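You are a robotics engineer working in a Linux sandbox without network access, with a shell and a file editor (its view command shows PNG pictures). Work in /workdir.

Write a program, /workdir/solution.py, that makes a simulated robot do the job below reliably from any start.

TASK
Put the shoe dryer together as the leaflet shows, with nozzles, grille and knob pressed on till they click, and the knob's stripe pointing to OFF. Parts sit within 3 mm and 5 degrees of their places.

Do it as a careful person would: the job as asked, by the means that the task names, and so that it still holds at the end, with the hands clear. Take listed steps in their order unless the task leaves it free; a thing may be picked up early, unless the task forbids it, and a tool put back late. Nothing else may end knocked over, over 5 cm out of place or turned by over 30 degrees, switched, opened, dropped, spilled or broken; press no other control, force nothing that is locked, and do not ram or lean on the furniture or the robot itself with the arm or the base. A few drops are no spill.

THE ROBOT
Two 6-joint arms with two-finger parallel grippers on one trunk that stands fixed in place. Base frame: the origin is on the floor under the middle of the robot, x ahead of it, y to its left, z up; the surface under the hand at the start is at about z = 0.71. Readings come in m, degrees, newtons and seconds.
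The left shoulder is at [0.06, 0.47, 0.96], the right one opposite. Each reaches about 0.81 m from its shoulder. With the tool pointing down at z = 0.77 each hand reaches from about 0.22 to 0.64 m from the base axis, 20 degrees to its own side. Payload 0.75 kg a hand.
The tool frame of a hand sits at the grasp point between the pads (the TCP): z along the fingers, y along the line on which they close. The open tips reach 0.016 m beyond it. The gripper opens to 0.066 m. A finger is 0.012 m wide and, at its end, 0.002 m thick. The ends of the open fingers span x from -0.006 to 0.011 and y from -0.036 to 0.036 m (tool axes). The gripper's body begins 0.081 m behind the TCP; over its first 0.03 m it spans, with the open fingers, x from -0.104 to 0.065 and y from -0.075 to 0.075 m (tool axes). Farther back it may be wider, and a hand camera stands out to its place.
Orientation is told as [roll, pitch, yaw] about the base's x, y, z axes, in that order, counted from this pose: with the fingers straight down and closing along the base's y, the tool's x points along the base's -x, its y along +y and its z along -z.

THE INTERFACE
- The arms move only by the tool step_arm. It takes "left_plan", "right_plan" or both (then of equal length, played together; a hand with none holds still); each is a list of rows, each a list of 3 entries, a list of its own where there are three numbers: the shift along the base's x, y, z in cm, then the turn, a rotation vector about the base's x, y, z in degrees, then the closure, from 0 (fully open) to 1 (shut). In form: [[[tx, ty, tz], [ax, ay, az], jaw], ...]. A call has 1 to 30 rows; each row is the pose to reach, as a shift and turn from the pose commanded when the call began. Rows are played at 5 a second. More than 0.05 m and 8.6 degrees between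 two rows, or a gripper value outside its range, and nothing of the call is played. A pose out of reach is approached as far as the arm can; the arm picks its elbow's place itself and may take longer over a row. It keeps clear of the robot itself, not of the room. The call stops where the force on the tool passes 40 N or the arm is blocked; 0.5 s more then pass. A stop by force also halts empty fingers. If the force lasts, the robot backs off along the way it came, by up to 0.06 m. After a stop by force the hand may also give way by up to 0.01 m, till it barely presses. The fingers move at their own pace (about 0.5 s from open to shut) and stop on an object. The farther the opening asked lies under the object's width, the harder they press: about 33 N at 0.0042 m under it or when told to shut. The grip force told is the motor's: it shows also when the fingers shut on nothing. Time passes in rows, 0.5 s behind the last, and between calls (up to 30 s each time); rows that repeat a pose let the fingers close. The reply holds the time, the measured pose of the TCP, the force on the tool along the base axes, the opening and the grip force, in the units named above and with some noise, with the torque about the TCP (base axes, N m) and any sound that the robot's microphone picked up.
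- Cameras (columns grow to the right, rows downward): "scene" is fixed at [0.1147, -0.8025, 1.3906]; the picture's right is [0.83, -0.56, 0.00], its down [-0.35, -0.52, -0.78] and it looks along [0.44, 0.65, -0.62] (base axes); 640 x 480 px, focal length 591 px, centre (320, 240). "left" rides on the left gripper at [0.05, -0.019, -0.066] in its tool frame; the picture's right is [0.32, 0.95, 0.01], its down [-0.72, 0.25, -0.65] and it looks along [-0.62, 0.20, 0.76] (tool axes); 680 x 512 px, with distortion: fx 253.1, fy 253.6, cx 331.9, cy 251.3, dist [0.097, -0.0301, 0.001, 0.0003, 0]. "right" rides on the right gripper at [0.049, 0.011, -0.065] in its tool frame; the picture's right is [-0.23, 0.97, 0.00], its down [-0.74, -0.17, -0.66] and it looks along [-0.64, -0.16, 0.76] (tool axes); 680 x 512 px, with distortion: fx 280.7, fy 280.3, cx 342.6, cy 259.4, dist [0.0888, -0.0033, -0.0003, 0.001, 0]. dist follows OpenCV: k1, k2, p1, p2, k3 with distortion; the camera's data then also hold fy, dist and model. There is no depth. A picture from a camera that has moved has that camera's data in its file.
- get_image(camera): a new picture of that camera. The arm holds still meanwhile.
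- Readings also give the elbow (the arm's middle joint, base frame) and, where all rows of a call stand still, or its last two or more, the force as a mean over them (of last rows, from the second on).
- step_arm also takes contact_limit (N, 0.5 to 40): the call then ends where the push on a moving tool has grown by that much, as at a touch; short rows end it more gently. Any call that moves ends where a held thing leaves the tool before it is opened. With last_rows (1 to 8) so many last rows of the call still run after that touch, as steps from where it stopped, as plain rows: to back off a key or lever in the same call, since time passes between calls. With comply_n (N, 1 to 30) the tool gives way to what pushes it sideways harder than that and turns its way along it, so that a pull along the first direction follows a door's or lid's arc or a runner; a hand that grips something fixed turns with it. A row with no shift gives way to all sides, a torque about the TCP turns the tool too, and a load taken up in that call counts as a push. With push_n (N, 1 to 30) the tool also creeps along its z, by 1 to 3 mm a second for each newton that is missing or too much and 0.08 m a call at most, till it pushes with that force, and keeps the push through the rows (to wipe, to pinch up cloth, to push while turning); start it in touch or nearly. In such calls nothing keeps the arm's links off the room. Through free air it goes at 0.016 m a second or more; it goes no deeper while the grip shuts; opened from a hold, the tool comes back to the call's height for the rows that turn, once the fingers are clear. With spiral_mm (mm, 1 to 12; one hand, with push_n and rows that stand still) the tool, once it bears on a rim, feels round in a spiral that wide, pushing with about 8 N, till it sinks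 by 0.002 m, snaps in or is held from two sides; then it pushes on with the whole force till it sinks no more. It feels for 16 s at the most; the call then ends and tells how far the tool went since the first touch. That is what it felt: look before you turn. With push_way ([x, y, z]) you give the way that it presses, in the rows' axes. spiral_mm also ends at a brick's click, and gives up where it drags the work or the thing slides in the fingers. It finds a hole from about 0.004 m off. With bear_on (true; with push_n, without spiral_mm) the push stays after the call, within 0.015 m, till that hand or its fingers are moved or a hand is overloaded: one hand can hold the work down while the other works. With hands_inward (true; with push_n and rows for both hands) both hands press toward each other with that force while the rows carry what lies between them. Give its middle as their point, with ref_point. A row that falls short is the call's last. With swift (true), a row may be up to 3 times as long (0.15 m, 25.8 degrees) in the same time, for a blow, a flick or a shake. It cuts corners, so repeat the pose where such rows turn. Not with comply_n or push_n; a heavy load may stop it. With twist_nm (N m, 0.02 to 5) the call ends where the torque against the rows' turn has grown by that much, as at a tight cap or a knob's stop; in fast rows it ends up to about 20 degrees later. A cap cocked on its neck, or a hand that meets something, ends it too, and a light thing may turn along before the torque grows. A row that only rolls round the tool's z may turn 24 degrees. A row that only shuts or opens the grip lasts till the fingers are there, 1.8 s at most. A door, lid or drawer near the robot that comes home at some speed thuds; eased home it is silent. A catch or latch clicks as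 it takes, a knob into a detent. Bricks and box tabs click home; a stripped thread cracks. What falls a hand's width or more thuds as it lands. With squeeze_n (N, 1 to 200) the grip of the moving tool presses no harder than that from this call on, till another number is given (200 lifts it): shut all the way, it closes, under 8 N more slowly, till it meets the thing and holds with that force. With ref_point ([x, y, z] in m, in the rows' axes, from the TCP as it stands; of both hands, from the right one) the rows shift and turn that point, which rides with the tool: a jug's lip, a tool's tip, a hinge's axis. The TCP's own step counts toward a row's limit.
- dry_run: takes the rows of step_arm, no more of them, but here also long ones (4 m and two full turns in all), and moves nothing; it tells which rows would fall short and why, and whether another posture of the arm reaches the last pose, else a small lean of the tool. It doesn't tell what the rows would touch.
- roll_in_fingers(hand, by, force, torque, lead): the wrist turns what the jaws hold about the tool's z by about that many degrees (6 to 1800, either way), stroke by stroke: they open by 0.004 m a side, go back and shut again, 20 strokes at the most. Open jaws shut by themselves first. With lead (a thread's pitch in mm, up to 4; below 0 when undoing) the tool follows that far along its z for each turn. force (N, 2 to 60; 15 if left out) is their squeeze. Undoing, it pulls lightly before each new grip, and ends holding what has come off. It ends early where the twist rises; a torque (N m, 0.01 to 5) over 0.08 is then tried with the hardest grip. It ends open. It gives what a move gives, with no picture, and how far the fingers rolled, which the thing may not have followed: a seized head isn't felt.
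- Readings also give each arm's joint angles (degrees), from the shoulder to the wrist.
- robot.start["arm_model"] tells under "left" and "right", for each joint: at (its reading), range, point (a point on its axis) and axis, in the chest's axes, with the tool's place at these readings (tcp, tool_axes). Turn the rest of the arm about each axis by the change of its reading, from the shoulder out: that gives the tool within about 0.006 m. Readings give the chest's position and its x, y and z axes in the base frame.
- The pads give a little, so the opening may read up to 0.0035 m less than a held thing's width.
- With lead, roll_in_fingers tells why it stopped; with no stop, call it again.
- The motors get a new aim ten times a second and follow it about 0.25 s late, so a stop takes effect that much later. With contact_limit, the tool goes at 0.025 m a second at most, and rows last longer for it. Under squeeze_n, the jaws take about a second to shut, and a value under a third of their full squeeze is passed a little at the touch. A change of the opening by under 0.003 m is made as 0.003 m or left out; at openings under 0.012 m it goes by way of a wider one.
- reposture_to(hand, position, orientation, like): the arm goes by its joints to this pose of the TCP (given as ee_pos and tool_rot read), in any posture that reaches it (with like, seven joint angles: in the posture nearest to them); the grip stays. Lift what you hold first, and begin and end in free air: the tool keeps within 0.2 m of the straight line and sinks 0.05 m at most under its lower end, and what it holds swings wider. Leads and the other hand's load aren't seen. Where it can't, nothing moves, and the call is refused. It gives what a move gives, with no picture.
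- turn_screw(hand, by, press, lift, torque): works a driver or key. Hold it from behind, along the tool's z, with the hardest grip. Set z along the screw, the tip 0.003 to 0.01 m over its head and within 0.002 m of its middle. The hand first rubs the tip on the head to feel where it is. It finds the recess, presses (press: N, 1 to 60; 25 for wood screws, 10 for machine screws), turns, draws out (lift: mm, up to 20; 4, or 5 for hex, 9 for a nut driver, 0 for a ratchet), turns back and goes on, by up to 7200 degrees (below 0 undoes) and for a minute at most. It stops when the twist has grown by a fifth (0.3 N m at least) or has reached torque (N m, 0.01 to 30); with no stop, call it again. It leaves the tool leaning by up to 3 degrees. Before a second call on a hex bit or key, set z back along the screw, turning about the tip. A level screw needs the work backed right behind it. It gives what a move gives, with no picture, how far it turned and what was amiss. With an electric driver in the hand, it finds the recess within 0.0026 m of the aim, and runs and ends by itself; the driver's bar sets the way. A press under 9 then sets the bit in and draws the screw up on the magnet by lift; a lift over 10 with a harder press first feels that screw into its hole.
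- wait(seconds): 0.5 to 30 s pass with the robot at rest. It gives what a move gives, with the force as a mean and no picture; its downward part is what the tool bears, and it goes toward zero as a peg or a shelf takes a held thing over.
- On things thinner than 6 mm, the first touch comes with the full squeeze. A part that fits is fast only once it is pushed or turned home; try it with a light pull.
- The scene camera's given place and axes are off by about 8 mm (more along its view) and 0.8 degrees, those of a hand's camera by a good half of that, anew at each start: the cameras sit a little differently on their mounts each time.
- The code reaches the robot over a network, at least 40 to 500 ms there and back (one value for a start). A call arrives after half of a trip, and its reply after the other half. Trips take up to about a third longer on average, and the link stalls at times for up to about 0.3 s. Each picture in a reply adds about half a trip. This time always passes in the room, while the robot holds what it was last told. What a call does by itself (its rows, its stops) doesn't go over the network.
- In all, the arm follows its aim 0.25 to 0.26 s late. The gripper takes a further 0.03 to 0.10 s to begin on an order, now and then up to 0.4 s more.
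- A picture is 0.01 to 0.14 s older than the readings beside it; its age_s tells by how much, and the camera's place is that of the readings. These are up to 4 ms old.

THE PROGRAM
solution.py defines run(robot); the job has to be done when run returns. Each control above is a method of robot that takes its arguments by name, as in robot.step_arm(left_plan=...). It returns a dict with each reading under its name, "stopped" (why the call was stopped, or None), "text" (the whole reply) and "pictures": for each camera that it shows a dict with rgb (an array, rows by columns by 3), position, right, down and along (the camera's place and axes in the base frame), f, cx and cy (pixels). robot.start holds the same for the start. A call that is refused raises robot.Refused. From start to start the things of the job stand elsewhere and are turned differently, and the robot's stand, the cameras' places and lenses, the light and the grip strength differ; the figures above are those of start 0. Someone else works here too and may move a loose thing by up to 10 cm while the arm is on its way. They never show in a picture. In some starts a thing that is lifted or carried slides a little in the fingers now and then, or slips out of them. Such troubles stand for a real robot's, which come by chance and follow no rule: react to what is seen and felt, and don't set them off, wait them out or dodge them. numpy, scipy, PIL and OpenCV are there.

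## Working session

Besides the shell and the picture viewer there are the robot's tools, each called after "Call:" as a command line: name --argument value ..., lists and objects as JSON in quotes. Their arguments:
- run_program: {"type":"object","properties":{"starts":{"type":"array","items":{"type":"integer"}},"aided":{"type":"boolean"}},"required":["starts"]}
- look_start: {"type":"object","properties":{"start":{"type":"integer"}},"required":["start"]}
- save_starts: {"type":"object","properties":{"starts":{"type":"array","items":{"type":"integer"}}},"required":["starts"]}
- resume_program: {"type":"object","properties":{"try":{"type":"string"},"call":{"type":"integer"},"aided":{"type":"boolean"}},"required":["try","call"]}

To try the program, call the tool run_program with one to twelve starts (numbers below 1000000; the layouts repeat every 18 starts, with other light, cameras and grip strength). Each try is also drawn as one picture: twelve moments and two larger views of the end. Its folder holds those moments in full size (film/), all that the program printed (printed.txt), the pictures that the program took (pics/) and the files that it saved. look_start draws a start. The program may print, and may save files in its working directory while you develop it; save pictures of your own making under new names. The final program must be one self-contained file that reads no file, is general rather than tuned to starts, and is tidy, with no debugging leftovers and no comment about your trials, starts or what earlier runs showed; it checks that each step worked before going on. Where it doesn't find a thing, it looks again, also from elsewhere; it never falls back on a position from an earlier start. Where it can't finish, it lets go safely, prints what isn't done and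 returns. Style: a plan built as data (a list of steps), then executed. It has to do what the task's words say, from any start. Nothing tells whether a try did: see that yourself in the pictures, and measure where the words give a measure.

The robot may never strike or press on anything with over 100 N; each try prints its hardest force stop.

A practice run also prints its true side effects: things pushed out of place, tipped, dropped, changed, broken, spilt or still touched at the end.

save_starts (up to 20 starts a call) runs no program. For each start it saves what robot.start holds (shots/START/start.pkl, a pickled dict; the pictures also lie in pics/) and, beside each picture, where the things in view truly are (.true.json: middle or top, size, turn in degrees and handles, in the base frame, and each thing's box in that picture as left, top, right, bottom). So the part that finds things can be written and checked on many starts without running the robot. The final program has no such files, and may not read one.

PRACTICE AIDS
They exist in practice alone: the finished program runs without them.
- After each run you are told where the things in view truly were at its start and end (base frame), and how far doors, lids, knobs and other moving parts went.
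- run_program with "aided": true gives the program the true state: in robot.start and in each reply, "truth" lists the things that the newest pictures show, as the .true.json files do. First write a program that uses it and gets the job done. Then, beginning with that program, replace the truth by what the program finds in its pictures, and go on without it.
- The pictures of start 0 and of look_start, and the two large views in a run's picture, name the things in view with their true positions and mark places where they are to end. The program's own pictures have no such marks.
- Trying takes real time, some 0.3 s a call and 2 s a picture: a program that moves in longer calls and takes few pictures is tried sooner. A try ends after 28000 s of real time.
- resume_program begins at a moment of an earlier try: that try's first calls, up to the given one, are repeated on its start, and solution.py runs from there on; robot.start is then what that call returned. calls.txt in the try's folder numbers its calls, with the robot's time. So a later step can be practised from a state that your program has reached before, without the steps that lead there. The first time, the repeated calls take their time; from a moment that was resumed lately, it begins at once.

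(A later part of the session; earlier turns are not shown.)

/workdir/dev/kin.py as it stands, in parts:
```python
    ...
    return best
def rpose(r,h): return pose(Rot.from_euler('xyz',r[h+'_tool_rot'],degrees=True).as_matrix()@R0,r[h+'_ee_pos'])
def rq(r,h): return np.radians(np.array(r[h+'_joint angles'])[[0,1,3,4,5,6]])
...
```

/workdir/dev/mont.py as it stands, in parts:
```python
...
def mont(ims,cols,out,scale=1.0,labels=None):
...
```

```bash
cd /workdir/dev && for f in ba.py errfit.py mkviews.py ortho.py meas.py e1.py summ.py mont.py; do echo "=== $f"; cat $f; done; cd ..; python dev/summ.py 0; ls /tmp/all.txt
```

```text
=== ba.py
import sys,pickle
import cam
if len(sys.argv)>2: cam.OFF=float(sys.argv[2])
from cam import *
import scipy.sparse as sp
run=sys.argv[1]
L=[r for r in pickle.load(open(f'runs/{run}/log.pkl','rb')) if r['tag'].startswith('pic') and r['cam']!='scene']
C=[Cam(r['pictures'][r['cam']]) for r in L]
obs=pickle.load(open(f'runs/{run}/obs.pkl','rb'))
pi,ci=obs[:,0].astype(int),obs[:,1].astype(int);n=len(C);m=pi.max()+1
xy=np.zeros((len(obs),2))
for i in range(n):
    if (ci==i).any(): xy[ci==i]=C[i].norm(obs[ci==i,2:])
T=np.array([c.T for c in C]);T0=T.copy()
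ray=np.c_[xy,np.ones(len(xy))];ray/=np.linalg.norm(ray,axis=1)[:,None]
def skew(v):
    o=np.zeros(v.shape+(3,));o[:,0,1]=-v[:,2];o[:,0,2]=v[:,1];o[:,1,0]=v[:,2];o[:,1,2]=-v[:,0];o[:,2,0]=-v[:,1];o[:,2,1]=v[:,0];return o
def tri():
    d=np.einsum('nij,nj->ni',T[ci,:3,:3],ray);M=np.eye(3)-d[:,:,None]*d[:,None]
    A=np.zeros((m,3,3));b=np.zeros((m,3));np.add.at(A,pi,M+1e-4*np.eye(3));np.add.at(b,pi,np.einsum('nij,nj->ni',M,T[ci,:3,3])+1e-4*(T[ci,:3,3]+.4*d))
    return np.linalg.solve(A,b[...,None])[...,0]
P=tri()
for it in range(45):
    if it in(5,10,15): P=tri()
    R=T[ci,:3,:3];Pc=np.einsum('nji,nj->ni',R,P[pi]-T[ci,:3,3]);d=np.linalg.norm(Pc,axis=1);u=Pc/d[:,None]
    r=(u-ray)*260;e=np.linalg.norm(r,axis=1);sc=max(.6,20*.75**it)
    w=np.sqrt(1/(1+(e/sc)**2)**(1 if it<25 else 2))*260
    D=(np.eye(3)-u[:,:,None]*u[:,None])/d[:,None,None]*w[:,None,None]
    Jp=D@R.transpose(0,2,1);Jc=np.concatenate([-Jp,D@skew(Pc)],2);rw=(u-ray)*w[:,None]
    Hc=np.zeros((n,6,6));np.add.at(Hc,ci,Jc.transpose(0,2,1)@Jc);gc=np.zeros((n,6));np.add.at(gc,ci,np.einsum('nij,ni->nj',Jc,rw))
    Hi=Hc.copy()
    pw=np.array([1/.1]*3+[1/.4]*3)**2
    dv=np.c_[T[:,:3,3]-T0[:,:3,3],Rot.from_matrix(T0[:,:3,:3].transpose(0,2,1)@T[:,:3,:3]).as_rotvec()]
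    Hc+=np.diag(pw)*(30 if it<20 else 2);gc+=dv*pw
    Hp=np.zeros((m,3,3));np.add.at(Hp,pi,Jp.transpose(0,2,1)@Jp);Hp+=np.eye(3)*30;gp=np.zeros((m,3));np.add.at(gp,pi,np.einsum('nij,ni->nj',Jp,rw))
    Wb=Jc.transpose(0,2,1)@Jp
    I=(ci[:,None,None]*6+np.arange(6)[None,:,None])+np.zeros((1,1,3),int);J=pi[:,None,None]*3+np.arange(3)[None,None]+np.zeros((1,6,1),int)
    W=sp.csr_matrix((Wb.ravel(),(I.ravel(),J.ravel())),shape=(6*n,3*m));Vi=sp.bsr_matrix((np.linalg.inv(Hp),np.arange(m),np.arange(m+1)))
    S=sp.block_diag(list(Hc)).toarray()-(W@Vi@W.T).toarray()
    dc=-np.linalg.solve(S,gc.ravel()-W@(Vi@gp.ravel()));dp=-(Vi@(gp.ravel()+W.T@dc)).reshape(-1,3);dc=dc.reshape(-1,6)
    P+=dp*np.minimum(1,.05/(1e-9+np.linalg.norm(dp,axis=1)))[:,None];T[:,:3,3]+=dc[:,:3];T[:,:3,:3]=T[:,:3,:3]@Rot.from_rotvec(dc[:,3:]).as_matrix()
cnt=np.bincount(ci[e<1],minlength=n)
print('median',np.median(e),'inl',(e<1).mean(),cnt)
sig=np.array([np.sqrt(np.diag(np.linalg.inv(H+1e-3*np.eye(6)))[:3].sum())*.4 for H in Hi])
pickle.dump(dict(T=T,T0=T0,P=P,cnt=cnt,sig=sig,L=[{k:v for k,v in r.items() if k!='pictures'} for r in L]),open(f'runs/{run}/ba.pkl','wb'))
=== errfit.py
import sys,pickle
from cam import *
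from scipy.optimize import least_squares
np.set_printoptions(precision=2,suppress=True,linewidth=200,floatmode='fixed',sign=' ')
def se(v): return pose(Rot.from_rotvec(v[3:]).as_matrix(),v[:3])
def load(run):
    B=pickle.load(open(f'runs/{run}/ba.pkl','rb'));D=[]
    prev={}
    for i,r in enumerate(B['L']):
        h=r['cam'];q=rq(r,h);dq=q-prev.get(h,q);prev[h]=q
        if B['cnt'][i]>60 and B['sig'][i]<.0008: D.append(dict(i=i,h=h,q=q,dq=dq,T=B['T'][i],X=np.linalg.inv(fk(h,q))@B['T0'][i],T0=B['T0'][i],tcp=rpose(r,h)))
    return B,D
def torq(h,q):
    def U(q):
        s=SG[h];R=ry(q[1]);e=R@[.06,0,.3];R=R@ry(q[2]);w=e+R@[0,0,.3];T=fk(h,q)
        return 9.81*(.79*e[2]*.7+.74*(e[2]+w[2])/2+.7*(w[2]+.11*T[2,2]-.02*T[2,0]))
    return np.array([-(U(q+1e-5*np.eye(6)[j])-U(q))/1e-5 for j in range(6)])
def fit(D,terms):
    for d in D: d['tq']=torq(d['h'],d['q'])
    nb=6*len(terms)
    def model(x,d):
        o=7+(nb if d['h']=='right' else 0);v={t:x[o+6*k:o+6*k+6] for k,t in enumerate(terms)};z=np.zeros(6)
        q=d['q']+v.get('off',z)+v.get('grav',z)*d['tq']+v.get('lash',z)*np.tanh(d['tq']/.05)+v.get('dir',z)*np.tanh(d['dq']/.02)+v.get('gain',z)*d['q']+v.get('sin',z)*np.sin(d['q'])+v.get('cos',z)*np.cos(d['q'])
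        S=pose(np.eye(3),shoulder(d['h']))
        return S@se(v.get('base',z))@np.linalg.inv(S)@fk(d['h'],q)@se(v.get('mount',z))@d['X']
    def true(x,d):
        T=se(x[:6])@d['T'];T[:3,3]*=1+x[6];return T
    def err(x):
        o=[]
        for d in D:
            A=model(x,d);T=true(x,d)
            Z=rz(-SG[d['h']]*d['q'][0])
            o.append(np.r_[Z@(T[:3,3]-A[:3,3])*1e3,Z@Rot.from_matrix(T[:3,:3]@A[:3,:3].T).as_rotvec(degrees=True)])
        return np.array(o)
    sg=np.concatenate([[.005]*3+[.008]*3 if t=='mount' else [.03]*6 for t in terms]*2)
    class s: x=np.zeros(7+2*nb)
    w=np.ones((len(D),1))
    for it in range(7):
        f=lambda x:np.r_[(err(x)*[1,1,1,5,5,5]*w).ravel(),x[7:]/sg*.4]
        r=f(s.x);J=np.array([(f(s.x+1e-6*e)-r)/1e-6 for e in np.eye(len(s.x))]).T
        s.x=s.x-np.linalg.lstsq(J,r,rcond=None)[0]
        if it>1: n=np.linalg.norm(err(s.x)*[1,1,1,5,5,5],axis=1);w=(1/np.sqrt(1+(n/np.median(n)/2)**4))[:,None]
    E=err(s.x)
    print(terms,'scale %.4f'%s.x[6])
    for h in SG: print('  rms',h,1.48*np.median(abs(E[[d['h']==h for d in D]]),0))
    return s.x,E
if __name__=='__main__':
  for run in sys.argv[1:]:
    B,D=load(run);print(run,len(D))
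    for terms in(['mount','off'],['mount','off','grav'],['mount','off','grav','dir'],['mount','off','grav','dir','gain','base']):
        x,E=fit(D,terms)
        if len(terms)!=3:
            for k,t in enumerate(terms): print('     ',t.ljust(5),*[x[7:].reshape(2,-1,6)[a,k]*(np.array([1e3]*3+[57.3]*3) if t in('mount','base') else 57.3) for a in(0,1)])
=== mkviews.py
from errfit import *
for run in sys.argv[1:]:
    B,D=load(run);x,E=fit(D,['mount','off','base'])
    L=[r for r in pickle.load(open(f'runs/{run}/log.pkl','rb')) if r['tag'].startswith('pic') and r['cam']!='scene']
    V=[]
    for d,e in zip(D,E):
        if np.linalg.norm(e[:3])>2: continue
        T=se(x[:6])@d['T'];T[:3,3]*=1+x[6]
        c=Cam(L[d['i']]['pictures'][d['h']]);c.T=T;c.h=d['h'];c.w=L[d['i']][d['h']+'_gripper_width'];c.i=d['i']
        c.X=se(x[7:].reshape(2,3,6)[int(d['h']=='right'),0])@np.linalg.inv(d['tcp'])@d['T0'];V.append(c)
    pickle.dump(V,open(f'runs/{run}/views.pkl','wb'));print(len(V),x[7:].reshape(2,3,6)*1e3)
=== ortho.py
from cam import *
from mont import mont
import pickle
def zoom(c,P,half,n=400):
    z=np.array(P)-c.T[:3,3];d=np.linalg.norm(z);z/=d;x=np.cross(z,[0,0,1]);x/=np.linalg.norm(x);y=np.cross(z,x)
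    a,b=np.meshgrid(*[np.linspace(-half,half,n)]*2)
    return cv2.remap(c.rgb[...,::-1],c.proj(P+a[...,None]*x+b[...,None]*y).astype('f4'),None,cv2.INTER_CUBIC)
def best(V,P,k):
    o=[]
    for c in V:
        uv=c.proj(P);Pc=(P-c.T[:3,3])@c.T[:3,:3]
        if Pc[2]>0 and 60<uv[0]<620 and 30<uv[1]<(260 if 270<uv[0]<420 and c.w>.06 else 165): o.append((np.linalg.norm(Pc),c.i,c))
    return [a[2] for a in sorted(o,key=lambda a:a[0])[:k]]
=== meas.py
# (r,z) edge-vote maps for a lathe about a given axis, from calibrated views
from ortho import *
from scipy.optimize import minimize
from scipy.ndimage import map_coordinates,maximum_filter
def prep(V,gam=1):
    for h in SG:
        st=np.array([c.rgb.max(2) for c in V if c.h==h and c.w>.06]);m=cv2.dilate((np.percentile(st,85,axis=0)<85).astype('u1'),np.ones((9,9)))
        for c in V:
            if c.h!=h: continue
            g=cv2.GaussianBlur(3*(c.rgb.astype("f4")/255)**gam,(0,0),.7)
            c.g=np.concatenate([cv2.Sobel(g,-1,1,0),cv2.Sobel(g,-1,0,1)],2)/8
            c.m=m.copy()
            if c.w<.06:c.m[185:]=1
            c.g[c.m>0]=0
    return V
def samp(im,uv):
    u=uv.reshape(-1,2).astype('f4');n=len(u);u=np.r_[u,np.zeros((-n%1000,2),'f4')].reshape(-1,1000,2)
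    return np.concatenate([cv2.remap(np.ascontiguousarray(im[...,k:k+3]),u,None,cv2.INTER_LINEAR) for k in(0,3)],-1).reshape(-1,6)[:n].reshape(uv.shape[:-1]+(6,))
def resp(c,P,Tn):
    uv=c.proj(P);t=c.proj(P+Tn*1e-4)-uv;t/=np.linalg.norm(t,axis=-1,keepdims=True)+1e-12
    g=samp(c.g,uv);gn=np.linalg.norm(g[...,:3]*t[...,1:]-g[...,3:]*t[...,:1],axis=-1);gt=np.linalg.norm(g[...,:3]*t[...,:1]+g[...,3:]*t[...,1:],axis=-1)
    return np.sqrt(np.maximum(gn-2*gt,0))
ph=np.linspace(0,2*np.pi,90,endpoint=False)
def circ(V,T,r,z):
    r=np.asarray(r)[...,None];z=np.asarray(z)[...,None]
    P=np.stack([r*np.cos(ph),r*np.sin(ph),z+0*ph+0*r],-1)@T[:3,:3].T+T[:3,3];Tn=np.stack([-np.sin(ph),np.cos(ph),0*ph],-1)@T[:3,:3].T
    return np.mean([resp(c,P,Tn).mean(-1) for c in V],0)
def fitcirc(V,p,r,span=.004):
    V=best(V,np.array(p),14)
    f=lambda x:-circ(V,pose(np.eye(3),x[:3]*1e-3),x[3]*1e-3,0.)
    x0=np.r_[p,r]*1e3;g=np.arange(-span,span+1e-6,.001)
    D=np.stack(np.meshgrid(g,g,g),-1).reshape(-1,1,3);P=p+D+np.stack([r*np.cos(ph),r*np.sin(ph),0*ph],-1)[::3]
    s=np.mean([resp(c,P,np.stack([-np.sin(ph),np.cos(ph),0*ph],-1)[::3]).mean(-1) for c in V],0);x0[:3]+=D[s.argmax(),0]*1e3
    o=minimize(f,x0,method='Nelder-Mead',options=dict(initial_simplex=x0+np.r_[np.zeros((1,4)),np.eye(4)*.4],xatol=.02,fatol=1e-4))
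    return o.x,-o.fun
def vote(V,T,rmax,z0,z1,k=16):
    V=best(V,T[:3,3]+T[:3,2]*(z0+z1)/2e3,k)
    r,z=np.meshgrid(np.arange(0,rmax,.2),np.arange(z1,z0,-.2));S=circ(V,T,r*1e-3,z*1e-3)
    pk=np.argwhere((S==maximum_filter(S,7))&(S>.55*S.max()));pk=sorted(pk,key=lambda a:-S[tuple(a)])[:9]
    print('   peaks',[(round(float(r[tuple(a)]),1),round(float(z[tuple(a)]),1),round(float(S[tuple(a)]),2)) for a in pk])
    return cv2.applyColorMap((255*(S/S.max())**2).astype('u1'),cv2.COLORMAP_VIRIDIS)
=== e1.py
def run(robot):
    x=X(robot)
    D=np.array([t for t in robot.start['truth'] if t['name']=='shoe dryer'][0]['centre'])
    rng=np.random.default_rng(1)
    park={h:tool([.33,-.55*SG[h],1.02],-15*SG[h],10) for h in SG}
    for h in SG: x.sync(h,park[h])
    x.pic('scene')
    def okT(h,T):
        q=ik(h,T,np.array([0,0,1,0,1,0]))
        return q is not None and (q>LO+.1).all() and (q<HI-.1).all() and q[2]>.5 and abs(q[3])<1.3 and q[4]>.15
    for h in SG:
        S=shoulder(h)
        n=0
        while n<22:
            p=np.array([rng.uniform(.28,.55),-SG[h]*rng.uniform(0,.45),rng.uniform(.91,1.0)])
            a=np.degrees(np.arctan2(*(p-S)[1::-1]))
            T=tool(p,a+rng.uniform(-70,70),rng.uniform(-30,35))
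            if not okT(h,T): continue
            x.goq(h,ik(h,T,np.array([0,0,1,0,1,0])),'far'); x.pic(h); n+=1
        n=0;first=True
        for it in range(20000):
            p=D+np.array([rng.uniform(-.1,.04),rng.uniform(-.07,.07),rng.uniform(.09,.13)])
            a=np.degrees(np.arctan2(*(p-S)[1::-1]))
            T=tool(p,a*rng.uniform(0,1)+rng.uniform(-30,30),rng.uniform(-10,40))
            if not okT(h,T): continue
            if first: U=T.copy();U[2,3]=.94; x.go(h,U,'over'); first=False
            x.goq(h,ik(h,T,np.array([0,0,1,0,1,0])),'near',jaw=[0,0,0,0,1,0,0,0,.5][n%9]); x.pic(h); n+=1
            if n==18: break
        x.goq(h,x.q[h]-[0,.2,0,0,0,0],'up',jaw=0)
        x.go(h,park[h])
    x.save()
=== summ.py
import json,pickle,sys
for s in map(int,sys.argv[1:]):
    d=pickle.load(open(f'shots/{s}/start.pkl','rb'))
    print('=== start',s,'scene',d['pictures']['scene']['position'],d['pictures']['scene']['f'],'L',d['left_ee_pos'],'R',d['right_ee_pos'], 'sh', d['arm_model']['left']['point'][1], d['chest position'])
    seen={}
    for c in ['scene','left','right']:
        for t in json.load(open(f'shots/{s}/pics/000_{c}.true.json'))['things']:
            seen[(t['name'],tuple(t['centre']))]=t
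    for k,t in sorted(seen.items()):
        print('  ',t['name'],t['centre'],t['size'],t['yaw'],t['tilt'],t['foot_top_z'],{a:b for a,b in t.items() if a not in('name','centre','size','yaw','tilt','foot_top_z','box')} or '')
=== mont.py
import sys,cv2,numpy as np
def mont(ims,cols,out,scale=1.0,labels=None):
    ims=[cv2.imread(i) if isinstance(i,str) else i for i in ims]
    ims=[cv2.resize(i,None,fx=scale,fy=scale,interpolation=cv2.INTER_AREA if scale<1 else cv2.INTER_CUBIC) for i in ims]
    h=max(i.shape[0] for i in ims);w=max(i.shape[1] for i in ims)
    rows=(len(ims)+cols-1)//cols
    M=np.zeros((rows*h,cols*w,3),np.uint8)
    for k,i in enumerate(ims):
        r,c=divmod(k,cols);M[r*h:r*h+i.shape[0],c*w:c*w+i.shape[1]]=i
        if labels: cv2.putText(M,str(labels[k]),(c*w+4,r*h+16),0,0.5,(0,255,255),1)
    cv2.imwrite(out,M)
if __name__=='__main__':
    mont(sys.argv[4:],int(sys.argv[2]),sys.argv[1],float(sys.argv[3]),[a.split('/')[-1] for a in sys.argv[4:]])
=== start 0 scene [ 0.1147 -0.8025  1.3906] 590.6 L [0.3236, 0.1441, 1.0559] R [0.2794, -0.0778, 1.0356] sh [0.06, 0.47, 0.0] [-0.0001, 0.0003, 0.96]
   air filter [0.5, 0.382, 0.719] [0.04, 0.04, 0.018] 154.0 0 [0.71, 0.728] 
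   air nozzle [0.303, -0.389, 0.736] [0.036, 0.036, 0.046] 25.0 90 [0.718, 0.754] 
   air nozzle [0.366, 0.3, 0.728] [0.036, 0.036, 0.046] 84.0 90 [0.71, 0.746] 
   air nozzle [0.37, -0.401, 0.736] [0.036, 0.036, 0.046] -171.0 90 [0.718, 0.754] 
   air nozzle [0.462, 0.137, 0.74] [0.036, 0.036, 0.046] -97.0 0 [0.718, 0.763] 
   air pipe [0.5, -0.446, 0.775] [0.027, 0.027, 0.114] -88.0 0 [0.718, 0.831] 
   air pipe [0.529, -0.303, 0.775] [0.027, 0.027, 0.114] 141.0 0 [0.718, 0.831] 
   air pipe [0.608, 0.137, 0.775] [0.027, 0.027, 0.114] -27.0 0 [0.718, 0.831] 
   air pipe [0.61, 0.242, 0.775] [0.027, 0.027, 0.114] 161.0 0 [0.718, 0.831] 
   drip cup [0.386, -0.299, 0.726] [0.053, 0.051, 0.017] 83.0 0 [0.718, 0.735] 
   drip cup [0.421, -0.433, 0.726] [0.053, 0.051, 0.017] -29.0 0 [0.718, 0.735] 
   drip cup [0.449, 0.268, 0.726] [0.053, 0.051, 0.017] -179.0 0 [0.718, 0.735] 
   drip cup [0.53, 0.129, 0.726] [0.053, 0.051, 0.017] -97.0 0 [0.718, 0.735] 
   filter grille [0.4, 0.145, 0.729] [0.055, 0.053, 0.022] -97.0 0 [0.718, 0.739] 
   scent cartridge [0.325, -0.299, 0.737] [0.028, 0.015, 0.038] -166.0 0 [0.718, 0.756] 
   shoe dryer [0.504, -0.095, 0.751] [0.237, 0.152, 0.082] -97.0 0 [0.71, 0.791] 
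/tmp/all.txt
```

View /workdir/start0/pics/000_scene.png

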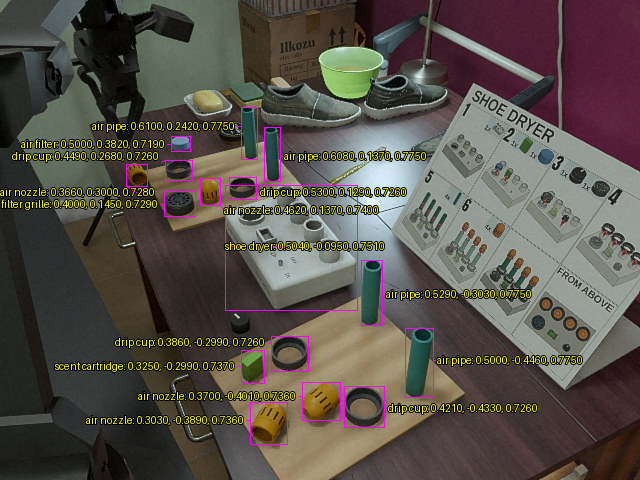

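View /workdir/start0/pics/000_right.png

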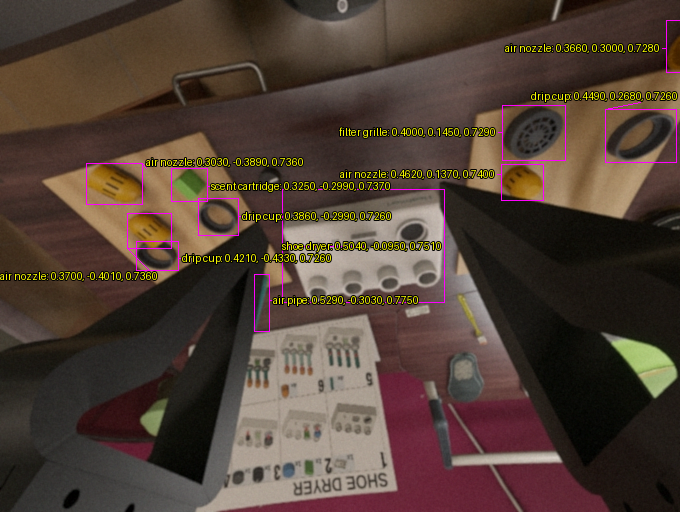

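```bash
mkdir -p /workdir/src && cd /workdir/src && cat > a_head.py <<'EOF'
"""Assemble the shoe dryer with two soft arms and their hand cameras.

The robot first photographs the table from many postures and calibrates its own joints and
cameras on those pictures.  It finds the base and the parts by fitting their shapes to the
pictures, then works through PLAN.  Each part is looked at again before it is gripped,
measured in the fingers, set on its seat, pressed home and checked.  Units: m, rad, N.
"""
import itertools
from dataclasses import dataclass

import cv2
import numpy as np
from scipy import ndimage
from scipy.spatial.transform import Rotation

MM = 1e-3
DEG = np.pi / 180
UP = np.array([0.0, 0.0, 1.0])


class Setback(Exception):
    """An action did not have its effect; the step looks again and starts over."""


# ---------------------------------------------------------------- geometry

def shift(x=0.0, y=0.0, z=0.0):
    """Translations as 4 x 4 poses; the arguments broadcast."""
    offset = np.stack(np.broadcast_arrays(x, y, z), -1)
    pose = np.tile(np.eye(4), offset.shape[:-1] + (1, 1))
    pose[..., :3, 3] = offset
    return pose


def turn(axis, angle):
    """Rotations about "x", "y" or "z" as 4 x 4 poses."""
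    i, j = {"x": (1, 2), "y": (2, 0), "z": (0, 1)}[axis]
    pose = np.tile(np.eye(4), np.shape(angle) + (1, 1))
    pose[..., i, i] = pose[..., j, j] = np.cos(angle)
    pose[..., j, i] = np.sin(angle)
    pose[..., i, j] = -pose[..., j, i]
    return pose


def nudge(twist):
    """The pose made of a shift and a rotation vector."""
    pose = shift(*twist[:3])
    pose[:3, :3] = cv2.Rodrigues(np.asarray(twist[3:6], float))[0]
    return pose


def twist_of(pose):
    return np.r_[pose[:3, 3], Rotation.from_matrix(pose[:3, :3]).as_rotvec()]


def inverse(pose):
    return np.linalg.inv(pose)


def to_world(pose, points):
    return points @ np.swapaxes(pose[..., :3, :3], -1, -2) + (
        pose[..., None, :3, 3] if pose.ndim > 2 else pose[:3, 3])


def to_local(pose, points):
    return (points - pose[:3, 3]) @ pose[:3, :3]


def length(vectors):
    return np.sqrt(np.einsum("...i,...i", vectors, vectors))


def unit(vectors):
    return vectors / (length(vectors)[..., None] + 1e-12)


def angle_between(a, b):
    """How far the orientations of two poses differ."""
    trace = (a[..., :3, :3] * b[..., :3, :3]).sum((-1, -2))
    return np.arccos(np.clip((trace - 1) / 2, -1, 1))


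def wrapped(angle):
    return (angle + np.pi) % (2 * np.pi) - np.pi


def tool_pose(point, heading, lean, spin=0.0):
    """The tool at a point, its fingers leaning from straight down toward a heading."""
    return shift(*point) @ turn("z", heading) @ turn("y", np.pi - lean) @ turn("z", spin)


EOF
cat > b_arm.py <<'EOF'
# ---------------------------------------------------------------- arms

UPPER_ARM = np.array([0.05955, 0.0, 0.3])
FOREARM = 0.3
HAND = 0.19975
OPENING = 0.066
JOINT_LOW = np.array([-100, -95, 36, -168, 14, -168]) * DEG
JOINT_HIGH = np.array([120, 64, 165, 168, 120, 168]) * DEG
STIFFNESS = np.array([43.0, 265, 227, 78, 37, 10])      # N m / rad


class Arm:
    """Kinematics and friction-aware motion of one arm, planned in joint angles."""

    def __init__(self, robot, side):
        self.robot, self.side = robot, side
        self.sign = 1 if side == "right" else -1
        self.shoulder = np.array([0.06, -0.47 * self.sign, 0.96])
        self.correct(np.zeros(18))
        self.drift = np.zeros((2, 6))       # learnt lag of each joint, falling and rising
        self.aim = None                     # the commanded joints; None while unknown
        self.jaw = 0.0
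        self.heard = ""
        self.read(robot.start)

    def correct(self, errors):
        """Adopt a calibration: joint zeros, the camera's seat and the shoulder's seat."""
        self.errors = errors
        self.zeros, self.mount = errors[:6], nudge(errors[6:12])
        self.root = shift(*self.shoulder) @ nudge(errors[12:])

    def links(self, q, as_read=False):
        """Poses of the elbow, the wrist and the tool: the true ones, or as the robot reads them."""
        root, q = (shift(*self.shoulder), q) if as_read else (self.root, q + self.zeros)
        q = np.moveaxis(q, -1, 0)
        elbow = root @ turn("z", self.sign * q[0]) @ turn("y", q[1]) @ shift(*UPPER_ARM)
        wrist = elbow @ turn("y", q[2]) @ shift(z=FOREARM)
        tool = wrist @ turn("z", self.sign * q[3]) @ turn("y", q[4]) @ turn("z", self.sign * q[5])
        return elbow, wrist, tool @ shift(z=HAND)

    def tool_at(self, q, as_read=False):
        return self.links(q, as_read)[2]

    def joints_for(self, tool, as_read=False):
        """Joint angles for tool poses, with the elbow up and the wrist bent forward."""
        tool = inverse(shift(*self.shoulder) if as_read else self.root) @ tool
        x, y, z = np.moveaxis(tool[..., :3, 3] - HAND * tool[..., :3, 2], -1, 0)
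        upper, crook = length(UPPER_ARM), np.arctan2(UPPER_ARM[0], UPPER_ARM[2])
        cosine = (x * x + y * y + z * z - upper ** 2 - FOREARM ** 2) / (2 * upper * FOREARM)
        bend, waist = np.arccos(np.clip(cosine, -1, 1)), np.arctan2(y, x)
        pitch = np.arctan2(np.hypot(x, y), z) - np.arctan2(
            FOREARM * np.sin(bend), upper + FOREARM * np.cos(bend))
        m = turn("y", -pitch - bend) @ turn("z", -waist) @ tool
        q = np.stack([self.sign * waist, pitch - crook, bend + crook,
                      self.sign * np.arctan2(m[..., 1, 2], m[..., 0, 2]),
                      np.arccos(np.clip(m[..., 2, 2], -1, 1)),
                      self.sign * np.arctan2(m[..., 2, 1], -m[..., 2, 0])], -1)
        return q if as_read else q - self.zeros

    @staticmethod
    def leeway(q):
        """How far postures lie inside the joint ranges in use; negative outside."""
        return np.minimum(q - JOINT_LOW, JOINT_HIGH - q).min(-1)

    @property
    def tool(self):
        return self.tool_at(self.q)

    def jacobian(self, q, point=np.zeros(3)):
        """Motion of a point of the tool for each joint, 6 x 3."""
        moved = self.tool_at(q + 1e-5 * np.eye(7, 6)) @ np.r_[point, 1]
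        return (moved[:6, :3] - moved[6, :3]) / 1e-5

    def weight_torque(self, q):
        elbow, wrist, tool = self.links(q[..., None, :] + 1e-5 * np.eye(7, 6))
        energy = (9.05 * elbow[..., 2, 3] + 10.5 * wrist[..., 2, 3]
                  + 0.755 * tool[..., 2, 2] - 0.137 * tool[..., 2, 0])
        return (energy[..., 6:] - energy[..., :6]) / 1e-5

    def lag(self, q, way):
        """How far the joints rest from their aim after moving one way (1, -1, or 0 for neither)."""
        load = self.weight_torque(q)
        sag = SAG[0] + SAG[1] * load
        friction = FRICTION[0] + FRICTION[1] * np.abs(load)
        return sag - way * friction + (self.drift[0] * (1 - way) + self.drift[1] * (1 + way)) / 2

    def read(self, reply):
        told = shift(*reply[self.side + "_ee_pos"])
        told[:3, :3] = Rotation.from_euler("xyz", reply[self.side + "_tool_rot"], True).as_matrix()
        self.q = self.joints_for(told @ turn("y", np.pi), as_read=True)
        self.width = reply[self.side + "_gripper_width"]
        self.force = np.array(reply.get(self.side + "_mean force", reply[self.side + "_wrist_force"]))
        self.heard += " ".join(line for line in reply["text"].splitlines() if "sound" in line)

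    def reposture(self, aim):
        """Command joint angles outright, which also makes the aim known again."""
        told = self.tool_at(aim, as_read=True) @ turn("y", np.pi)
        self.read(self.robot.reposture_to(
            hand=self.side, position=told[:3, 3].tolist(),
            orientation=Rotation.from_matrix(told[:3, :3]).as_euler("xyz", True).tolist(),
            like=np.insert(aim / DEG, 2, 0).tolist()))
        self.aim = aim

    def play(self, aims, **options):
        """Send joint aims as rows; a Setback if the robot cuts them short."""
        for first in range(0, len(aims), 30):
            begin, batch = self.tool_at(self.aim, as_read=True), aims[first:first + 30]
            poses = self.tool_at(batch, as_read=True)
            shifts = (poses[:, :3, 3] - begin[:3, 3]) * 100
            turns = Rotation.from_matrix(poses[:, :3, :3] @ begin[:3, :3].T).as_rotvec(True)
            rows = [[s, t, self.jaw] for s, t in zip(shifts.tolist(), turns.tolist())]
            reply = self.robot.step_arm(**{self.side + "_plan": rows}, **options)
            self.read(reply)
            self.aim = batch[-1]
            if reply["stopped"] or "out of reach" in reply["text"]:
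                self.aim = None
                raise Setback(f"the {self.side} arm stopped: {reply['stopped'] or 'out of reach'}")

    def glide(self, aims, pace=1.0, rest=1, **options):
        """Play a smooth run of rows from the present aim through the given ones."""
        if self.aim is None:
            self.reposture(self.q - self.lag(self.q, 0))
        aims = resampled(np.vstack([self.aim, aims]), 8 * len(aims) + 1)
        poses = self.tool_at(aims, as_read=True)
        rows = np.maximum(length(np.diff(poses[:, :3, 3], axis=0)) / 0.045,
                          angle_between(poses[1:], poses[:-1]) / (8 * DEG)) / pace
        rows = np.r_[0, np.cumsum(rows + 1e-9)]
        count = int(np.ceil(rows[-1] + 1.7))
        speed = np.minimum(1, np.minimum(np.arange(1, count + 1) / 2, np.arange(count, 0, -1) / 3.3))
        marks = np.cumsum(speed) / speed.sum() * rows[-1]
        marks = np.r_[marks, [rows[-1]] * rest]
        self.play(np.stack([np.interp(marks, rows, column) for column in aims.T], -1), **options)

    def follow(self, postures, pace=1.0, free=True, **options):
        """Move through postures, aiming ahead of each joint by its sag and friction."""
        corners = np.vstack([self.q, postures])
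        travel = np.diff(corners, axis=0)
        ways = np.clip(travel / (0.06 * DEG), -1, 1)
        aims = []
        for begin, end, way in zip(corners, corners[1:], ways):
            stretch = np.linspace(begin, end, 6)
            stretch[0] += (end - begin) * min(0.1, 2 * DEG / (np.abs(end - begin).max() + 1e-9))
            aims.append(stretch - self.lag(stretch, way))
        self.glide(np.vstack(aims), pace, **options)
        if free:
            moved = np.flatnonzero(np.abs(travel[-1]) > 1 * DEG)
            miss = np.clip(self.q - corners[-1], -0.5 * DEG, 0.5 * DEG)
            self.drift[(ways[-1, moved] > 0).astype(int), moved] += (LEARNING * miss)[moved]


SAG = np.array([[0, 0.125, 0.29, 0, 0.08, -0.05], [0, 0.195, 0, 0, 0, 0]]) * DEG
FRICTION = np.array([[0.22, 0.755, 0.64, 0.3, 0.45, 0.35], [0, 0.085, 0, 0, 0, 0]]) * DEG
LEARNING = np.array([0.15, 0.25, 0.15, 0.05, 0.05, 0.05])


def resampled(points, count):
    """Evenly numbered points along a polyline."""
    marks = np.linspace(0, len(points) - 1, count)
    return np.stack([np.interp(marks, np.arange(len(points)), column) for column in points.T], -1)


EOF
cd /workdir && python - <<'EOF'
import pickle
d=pickle.load(open('shots/0/start.pkl','rb'))
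print(d['text'][:1500])
print({k:v for k,v in d['pictures']['left'].items() if k!='rgb'})
L=pickle.load(open('runs/007_start14/log.pkl','rb'))
print(L[5]['text'])
EOF
```

```text
time_s: 0.0
left_ee_pos: [0.3236, 0.1441, 1.0559]
left_tool_rot: [0.7, 0.5, -0.1]
left_wrist_force: [-1.0, -0.4, -0.3]
left_moment: [-0.02, -0.01, -0.04]
left_gripper_width: 0.066
left_grasp_force: 0.0
left_joint angles: [51.1, 12.3, 0.0, 74.7, -0.1, 93.8, 50.9]
left_elbow: [0.137, 0.3751, 1.2398]
right_ee_pos: [0.2794, -0.0778, 1.0356]
right_tool_rot: [-0.6, 0.3, 0.0]
right_wrist_force: [0.1, -0.6, -0.6]
right_moment: [0.03, -0.02, -0.01]
right_gripper_width: 0.066
right_grasp_force: 0.1
right_joint angles: [60.8, 18.6, 0.0, 69.5, 0.0, 92.6, 60.7]
right_elbow: [0.1341, -0.337, 1.2252]
chest position: [-0.0001, 0.0003, 0.96]
chest axes: [[1.0, -0.0002, 0.0], [0.0002, 1.0, 0.0], [0.0, 0.0, 1.0]]
{'position': array([0.2741, 0.1244, 1.1226]), 'right': array([-0.3203,  0.9473,  0.0066]), 'down': array([0.7247, 0.2406, 0.6458]), 'along': array([ 0.6102,  0.2116, -0.7636]), 'f': 253.1, 'cx': 331.9, 'cy': 251.3, 'fy': 253.6, 'dist': array([ 0.097 , -0.0301,  0.001 ,  0.0003,  0.    ]), 'model': 'radial', 'age_s': 0.027}
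time_s: 10.5
left_ee_pos: [0.3918, 0.3734, 0.9428]
left_tool_rot: [0.1, 28.6, -8.7]
left_wrist_force: [-7.9, 2.2, -1.5]
left_moment: [-0.07, -0.22, 0.02]
left_gripper_width: 0.0661
left_grasp_force: 0.0
left_joint angles: [14.7, 20.1, 0.0, 90.0, 2.8, 98.4, 5.6]
left_elbow: [0.214, 0.4299, 1.2211]
right_ee_pos: [0.3313, -0.5496, 1.0125]
right_tool_rot: [0.1, -8.1, -15.0]
right_wrist_force: [6.6, -1.2, 3.2]
right_moment: [0.05, 0.21, -0.05]
right_gripper_width: 0.0661
right_grasp_force: 0.1
right_joint angles: [-16.6, -18.9, 0.0, 119.0, 0.3, 71.7, -1.7]
right_elbow: [0.0211, -0.458, 1.2629]
left joints allow a turn about the tool's z of: [180.0, -170.0]
chest position: [-0.0001, 0.0, 0.9598]
chest axes: [[1.0, 0.0, 0.0], [0.0, 1.0, 0.0], [0.0, 0.0, 1.0]]
```

```bash
cd /workdir/src && cat > c_view.py <<'EOF'
# ---------------------------------------------------------------- pictures

# Cross-sections of a finger: z, its x range, and its y range outward from the pad.
FINGER = np.array([[17, -2.4, 7.8, 0, 1.6], [-30, -21, 17.2, 5, 23], [-38, -24, 23, 4, 27],
                   [-60, -33, 34, 0, 37]]) * MM


def sample(image, pixels):
    """Interpolated image values at pixels of any array shape; zero outside the image."""
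    flat = pixels.reshape(-1, 2).astype("f4")
    grid = np.vstack([flat, np.zeros((1024 - len(flat) % 1024, 2), "f4")]).reshape(-1, 1024, 2)
    values = cv2.remap(image, grid, None, cv2.INTER_LINEAR).reshape((-1,) + image.shape[2:])
    return values[:len(flat)].reshape(pixels.shape[:-1] + image.shape[2:])


class View:
    """A hand camera's picture with its lens, its place and the part hidden by the fingers."""

    def __init__(self, arm, picture):
        self.arm, self.q, self.width, self.rgb = arm, arm.q, arm.width, picture["rgb"]
        self.focal = np.array([picture["f"], picture.get("fy", picture["f"])])
        self.centre = np.array([picture["cx"], picture["cy"]]) - 0.5
        self.distortion = np.array(picture.get("dist", np.zeros(5)), float)
        told = shift(*picture["position"])
        axes = np.array([picture["right"], picture["down"], picture["along"]])
        told[:3, :3] = Rotation.from_matrix(axes.T).as_matrix()
        self.bracket = inverse(arm.tool_at(self.q, as_read=True)) @ told
        self.locate()

    def locate(self):
        """Place the picture by its arm's present calibration."""
        self.tool = self.arm.tool_at(self.q)
        self.pose = self.tool @ self.bracket @ self.arm.mount
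        self.eye = self.pose[:3, 3]
        hidden = np.zeros(self.rgb.shape[:2], "u1")
        for side, pair in itertools.product((-1, 1), zip(FINGER, FINGER[1:])):
            corners = np.array([[x, side * (self.width / 2 + y), row[0]]
                                for row in np.linspace(*pair, 8) for x in row[1:3] for y in row[3:]])
            local = to_local(self.pose, to_world(self.tool, corners))
            hull = cv2.convexHull(self.pixels(local[local[:, 2] > 3 * MM]).astype("i4"))
            cv2.fillConvexPoly(hidden, hull, 1)
        hidden[[0, -1]] = hidden[:, [0, -1]] = 1
        self.clear = 1 - cv2.dilate(hidden, np.ones((11, 11), "u1"))

    def pixels(self, local):
        x, y = (local[..., k] / np.maximum(local[..., 2], 1e-5) for k in (0, 1))
        k1, k2, p1, p2, k3 = self.distortion
        r2 = np.minimum(x * x + y * y, 3.2)
        gain = 1 + r2 * (k1 + r2 * (k2 + r2 * k3)) + 2 * np.clip(p1 * y + p2 * x, -0.1, 0.1)
        return np.stack([x * gain + p2 * r2, y * gain + p1 * r2], -1) * self.focal + self.centre

    def project(self, points):
        return self.pixels(to_local(self.pose, points))

    def rays(self, pixels):
        """Unit directions of pixels in the camera's axes."""
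        lens = np.array([[self.focal[0], 0, self.centre[0]], [0, self.focal[1], self.centre[1]], [0, 0, 1]])
        flat = cv2.undistortPointsIter(np.asarray(pixels, float).reshape(-1, 1, 2), lens,
                                       self.distortion, None, None, (3, 50, 1e-7))[:, 0]
        return unit(np.c_[flat, np.ones(len(flat))])

    def shows(self, pixels):
        return sample(self.clear, pixels) > 0


def ground_grid(corner, size, step, height):
    """Points of a level rectangle; x runs along the rows and y along the columns."""
    x, y = (corner[k] + step * np.arange(round(size[k] / step)) for k in (0, 1))
    return np.stack(np.broadcast_arrays(x[:, None], y, height), -1)


# ---------------------------------------------------------------- self-calibration

ERROR_SPREAD = np.r_[np.array([0.6, 0.6, 0.6, 2, 2, 2]) * DEG, [5 * MM] * 3, [0.35 * DEG] * 3,
                     [2 * MM] * 3, [0.2 * DEG] * 3]


def landmarks(view, height):
    """Rays and descriptors of features in a picture, as taken and as seen from straight above."""
    sift = cv2.SIFT_create(1200, contrastThreshold=0.012, edgeThreshold=8)
    grey = cv2.cvtColor(view.rgb, cv2.COLOR_RGB2GRAY)
    step = 0.8 * MM
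    ground = ground_grid((0.15, view.eye[1] - 0.45), (0.75, 0.9), step, height)
    source = cv2.resize(view.project(ground[2::5, 2::5]).astype("f4"), None, fx=5, fy=5)
    near = length(ground[:source.shape[0], :source.shape[1]] - view.eye) < 0.55
    source = source[:near.shape[0], :near.shape[1]]
    layers = [(grey, view.clear, lambda at: at),
              (cv2.remap(grey, source, None, cv2.INTER_CUBIC),
               cv2.remap(view.clear, source, None, cv2.INTER_NEAREST) * near,
               lambda at: view.project(ground[0, 0] + np.c_[at[:, ::-1], 0 * at[:, 0]] * step))]
    found = []
    for image, mask, to_picture in layers:
        spots, marks = sift.detectAndCompute(image, cv2.erode(mask, np.ones((5, 5), "u1")))
        if len(spots) < 2:
            found.append(None)
            continue
        rays = view.rays(to_picture(np.array([spot.pt for spot in spots]) - 0.25))
        found.append((rays, np.sqrt(marks / marks.sum(1, keepdims=True))))
    return found


def shared_rays(first, second):
    """The rays of the features that two pictures have in common, n x 2 x 3."""
    pairs = [np.zeros((0, 2, 3))]
    for a, b in zip(first, second):
        if a and b:
            likeness = a[1] @ b[1].T
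            rows, best, back = np.arange(len(likeness)), likeness.argmax(1), likeness.argmax(0)
            top = likeness[rows, best]
            likeness[rows, best] = 0
            sure = (back[best] == rows) & (top > 0.88) & (1 - top < 0.55 * (1 - likeness.max(1)))
            pairs.append(np.stack([a[0][sure], b[0][best[sure]]], 1))
    pairs = np.vstack(pairs)
    if len(pairs) < 12:
        return pairs[:0]
    flat = pairs[..., :2] / pairs[..., 2:]
    agree = cv2.findEssentialMat(flat[:, 0].copy(), flat[:, 1].copy(), np.eye(3),
                                 cv2.USAC_DEFAULT, 0.999, 1.5 / 260)[1]
    return pairs[agree.ravel() > 0] if agree is not None and agree.sum() >= 10 else pairs[:0]


class Calibration:
    """Finds the errors of joints and cameras that make the rays to common features meet."""

    def __init__(self, arms):
        self.arms, self.views, self.features, self.pairs = arms, [], [], []

    def add(self, views, height):
        for view in views:
            features = landmarks(view, height)
            for index, other in enumerate(self.features):
                rays = shared_rays(other, features)
                if len(rays):
                    self.pairs.append((index, len(self.views), rays[::1 + len(rays) // 150]))
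            self.views.append(view)
            self.features.append(features)

    def misses(self, errors):
        """By how many pixels each pair of rays fails to meet."""
        poses = np.zeros((len(self.views), 4, 4))
        for arm, own in zip(self.arms, errors.reshape(-1, 18)):
            arm.correct(own)
            mine = [k for k, view in enumerate(self.views) if view.arm is arm]
            poses[mine] = (arm.tool_at(np.array([self.views[k].q for k in mine]))
                           @ np.array([self.views[k].bracket for k in mine]) @ arm.mount)
        a, b = (np.vstack([pair[2][:, k] @ poses[pair[k], :3, :3].T for pair in self.pairs]) for k in (0, 1))
        base = np.repeat(unit(np.array([poses[i, :3, 3] - poses[j, :3, 3] for i, j, _ in self.pairs])),
                         [len(pair[2]) for pair in self.pairs], axis=0)
        spread = 2.01 - (base * a).sum(1) ** 2 - (base * b).sum(1) ** 2
        return 260 * (base * np.cross(a, b)).sum(1) / np.sqrt(spread)

    def solve(self):
        """Calibrate the arms; returns the typical miss that is left, in pixels."""
        errors = np.concatenate([arm.errors for arm in self.arms])
        prior = np.tile(1 / ERROR_SPREAD ** 2, len(self.arms))
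        for _ in range(30):
            miss = self.misses(errors)
            slopes = np.array([self.misses(errors + step) - miss for step in 1e-6 * np.eye(len(errors))]) / 1e-6
            scale = 2.5 * np.median(np.abs(miss))
            weighted = slopes / (scale ** 2 + miss ** 2) * 0.3
            change = np.linalg.solve(weighted @ slopes.T + np.diag(prior), weighted @ miss + prior * errors)
            errors = errors - change
            if np.abs(change).max() < 3e-5:
                break
        miss = np.median(np.abs(self.misses(errors)))
        for view in self.views:
            view.locate()
        return miss


EOF
cd /workdir && cat > dev/lib.py <<'EOF'
import glob,sys,pickle,time
exec(compile(''.join(open(f).read() for f in sorted(glob.glob('/workdir/src/*.py'))),'/tmp/_all.py','exec'))
open('/tmp/_all.py','w').write(''.join(open(f).read() for f in sorted(glob.glob('/workdir/src/*.py'))))
sys.path.insert(0,'/workdir/dev')
from mont import mont
np.set_printoptions(precision=2,suppress=True,linewidth=200,floatmode='fixed',sign=' ')
class FakeRobot:
    def __init__(s,start): s.start=start
EOF
cat > dev/t_cal.py <<'EOF'
from lib import *
for run in sys.argv[1:]:
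    L=[r for r in pickle.load(open(f'runs/{run}/log.pkl','rb')) if r['tag'].startswith('pic') and r['cam']!='scene']
    arms={h:Arm(FakeRobot(L[0]),h) for h in('left','right')}
    V=[]
    for r in L:
        a=arms[r['cam']];a.read(r);V.append(View(a,r['pictures'][r['cam']]))
    t=time.time();C=Calibration(list(arms.values()));C.add(V,.73);print('feat',time.time()-t,len(C.pairs),sum(len(p[2]) for p in C.pairs));t=time.time()
    print(C.solve(),time.time()-t)
    sc=np.r_[[57.3]*6,[1e3]*3,[57.3]*3,[1e3]*3,[57.3]*3]
    for a in arms.values(): print(a.errors*sc)
    ims=[]
    for k in(3,26,30,45,66,70):
        im=V[k].rgb[...,::-1].copy();im=(255*(im/255)**.6).astype('u1');im[cv2.Canny(V[k].clear*255,50,100)>0]=(0,255,0);ims.append(im)
    mont(ims,3,'view/a.png',.7)
    ref=np.array([v.tool for v in V]);refc=np.array([v.pose for v in V]);allp=C.pairs
    rng=np.random.default_rng(0)
    for it in range(4):
        keep=set(np.r_[rng.choice(22,10,False),22+rng.choice(18,3,False),40+rng.choice(22,10,False),62+rng.choice(18,3,False)])
        C.pairs=[p for p in allp if p[0] in keep and p[1] in keep]
        for a in arms.values(): a.correct(np.zeros(18))
        t=time.time();m=C.solve()
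        T=np.array([v.tool for v in V]);A=T[:,:3,3];B=ref[:,:3,3]
        R,_=Rotation.align_vectors(B-B.mean(0),A-A.mean(0));e=R.apply(A-A.mean(0))-(B-B.mean(0))
        X=inverse(np.array([v.pose for v in V]))@T-inverse(refc)@ref
        print(round(m,3),round(time.time()-t,1),'tcp rms',np.sqrt((e**2).mean(0))*1e3,'tcp in cam',X[0,:3,3]*1e3,X[-1,:3,3]*1e3)
EOF
python dev/t_cal.py 007_start14 007_start32 007_start17
```

```text
feat 58.13663983345032 2100 103115
0.1924940241939112 8.725932121276855
[ 0.80  0.61 -0.36 -2.19  0.05 -0.26  4.05  5.72  1.23 -0.16 -0.57  0.73 -0.70 -0.68  0.14  0.14 -0.33 -0.09]
[-0.24 -0.44 -0.00  0.04  1.59 -0.42  0.39 -2.89  2.34  0.06 -0.31 -0.01  0.70  0.68 -0.14 -0.16  0.33 -0.03]
0.179 0.7 tcp rms [ 0.30  0.22  0.25] tcp in cam [ 0.45  0.15  1.12] [ 0.13  0.26 -0.14]
0.169 0.9 tcp rms [ 0.17  0.11  0.15] tcp in cam [ 0.14 -0.17  0.96] [ 0.17 -0.01 -0.02]
0.188 0.7 tcp rms [ 0.26  0.63  0.32] tcp in cam [ 0.62 -0.43 -0.58] [-0.04 -0.14  0.02]
0.211 0.7 tcp rms [ 0.15  0.22  0.17] tcp in cam [-0.22 -0.15  0.05] [-0.00 -0.11  0.06]
feat 54.67907738685608 2193 99300
0.16972661481037468 7.587692737579346
[ 0.78  0.63 -0.30 -2.17  0.04 -0.53 -2.97  2.29 10.56  0.44 -0.91  0.66 -0.68 -0.66 -0.21  0.09 -0.38 -0.09]
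[-0.23 -0.36 -0.03  0.02  1.58 -0.90 -2.38 -2.28 -8.05 -0.08 -0.10 -0.03  0.68  0.66  0.21 -0.06  0.38 -0.03]
0.168 0.8 tcp rms [ 0.31  0.26  0.19] tcp in cam [ 0.64  0.10  0.97] [-0.19 -0.07 -0.09]
0.145 0.9 tcp rms [ 0.14  0.12  0.16] tcp in cam [ 0.19 -0.13  0.58] [ 0.14  0.16 -0.19]
0.151 0.6 tcp rms [ 0.09  0.31  0.20] tcp in cam [-0.10  0.28 -0.75] [-0.17 -0.36  0.04]
0.16 0.7 tcp rms [ 0.11  0.14  0.17] tcp in cam [ 0.06  0.27 -0.07] [-0.17 -0.47  0.27]
feat 59.476067781448364 2413 99383
0.1740747648929192 7.135394811630249
[ 0.02  0.27 -0.21 -0.07  0.09 -0.86 -3.94  3.73 -3.49  0.04  0.40 -0.06  0.46 -0.98  0.13  0.08 -0.05 -0.00]
[ 0.69  0.21 -0.19 -2.38 -0.61  2.29 -2.38  0.02 -2.57  0.10 -0.15  0.87 -0.46  0.98 -0.13 -0.10  0.05  0.08]
0.175 0.8 tcp rms [ 0.23  0.37  0.14] tcp in cam [-0.59  0.48 -0.12] [ 0.10  0.25 -0.19]
0.17 0.9 tcp rms [ 0.18  0.25  0.51] tcp in cam [-0.81 -0.52  0.51] [-0.22  0.38 -0.24]
0.197 0.6 tcp rms [ 0.26  0.15  0.20] tcp in cam [-0.20  0.12 -0.63] [ 0.04  0.14 -0.13]
0.184 1.0 tcp rms [ 0.10  0.22  0.32] tcp in cam [-0.78 -0.71  0.75] [ 0.05  0.28 -0.12]
```

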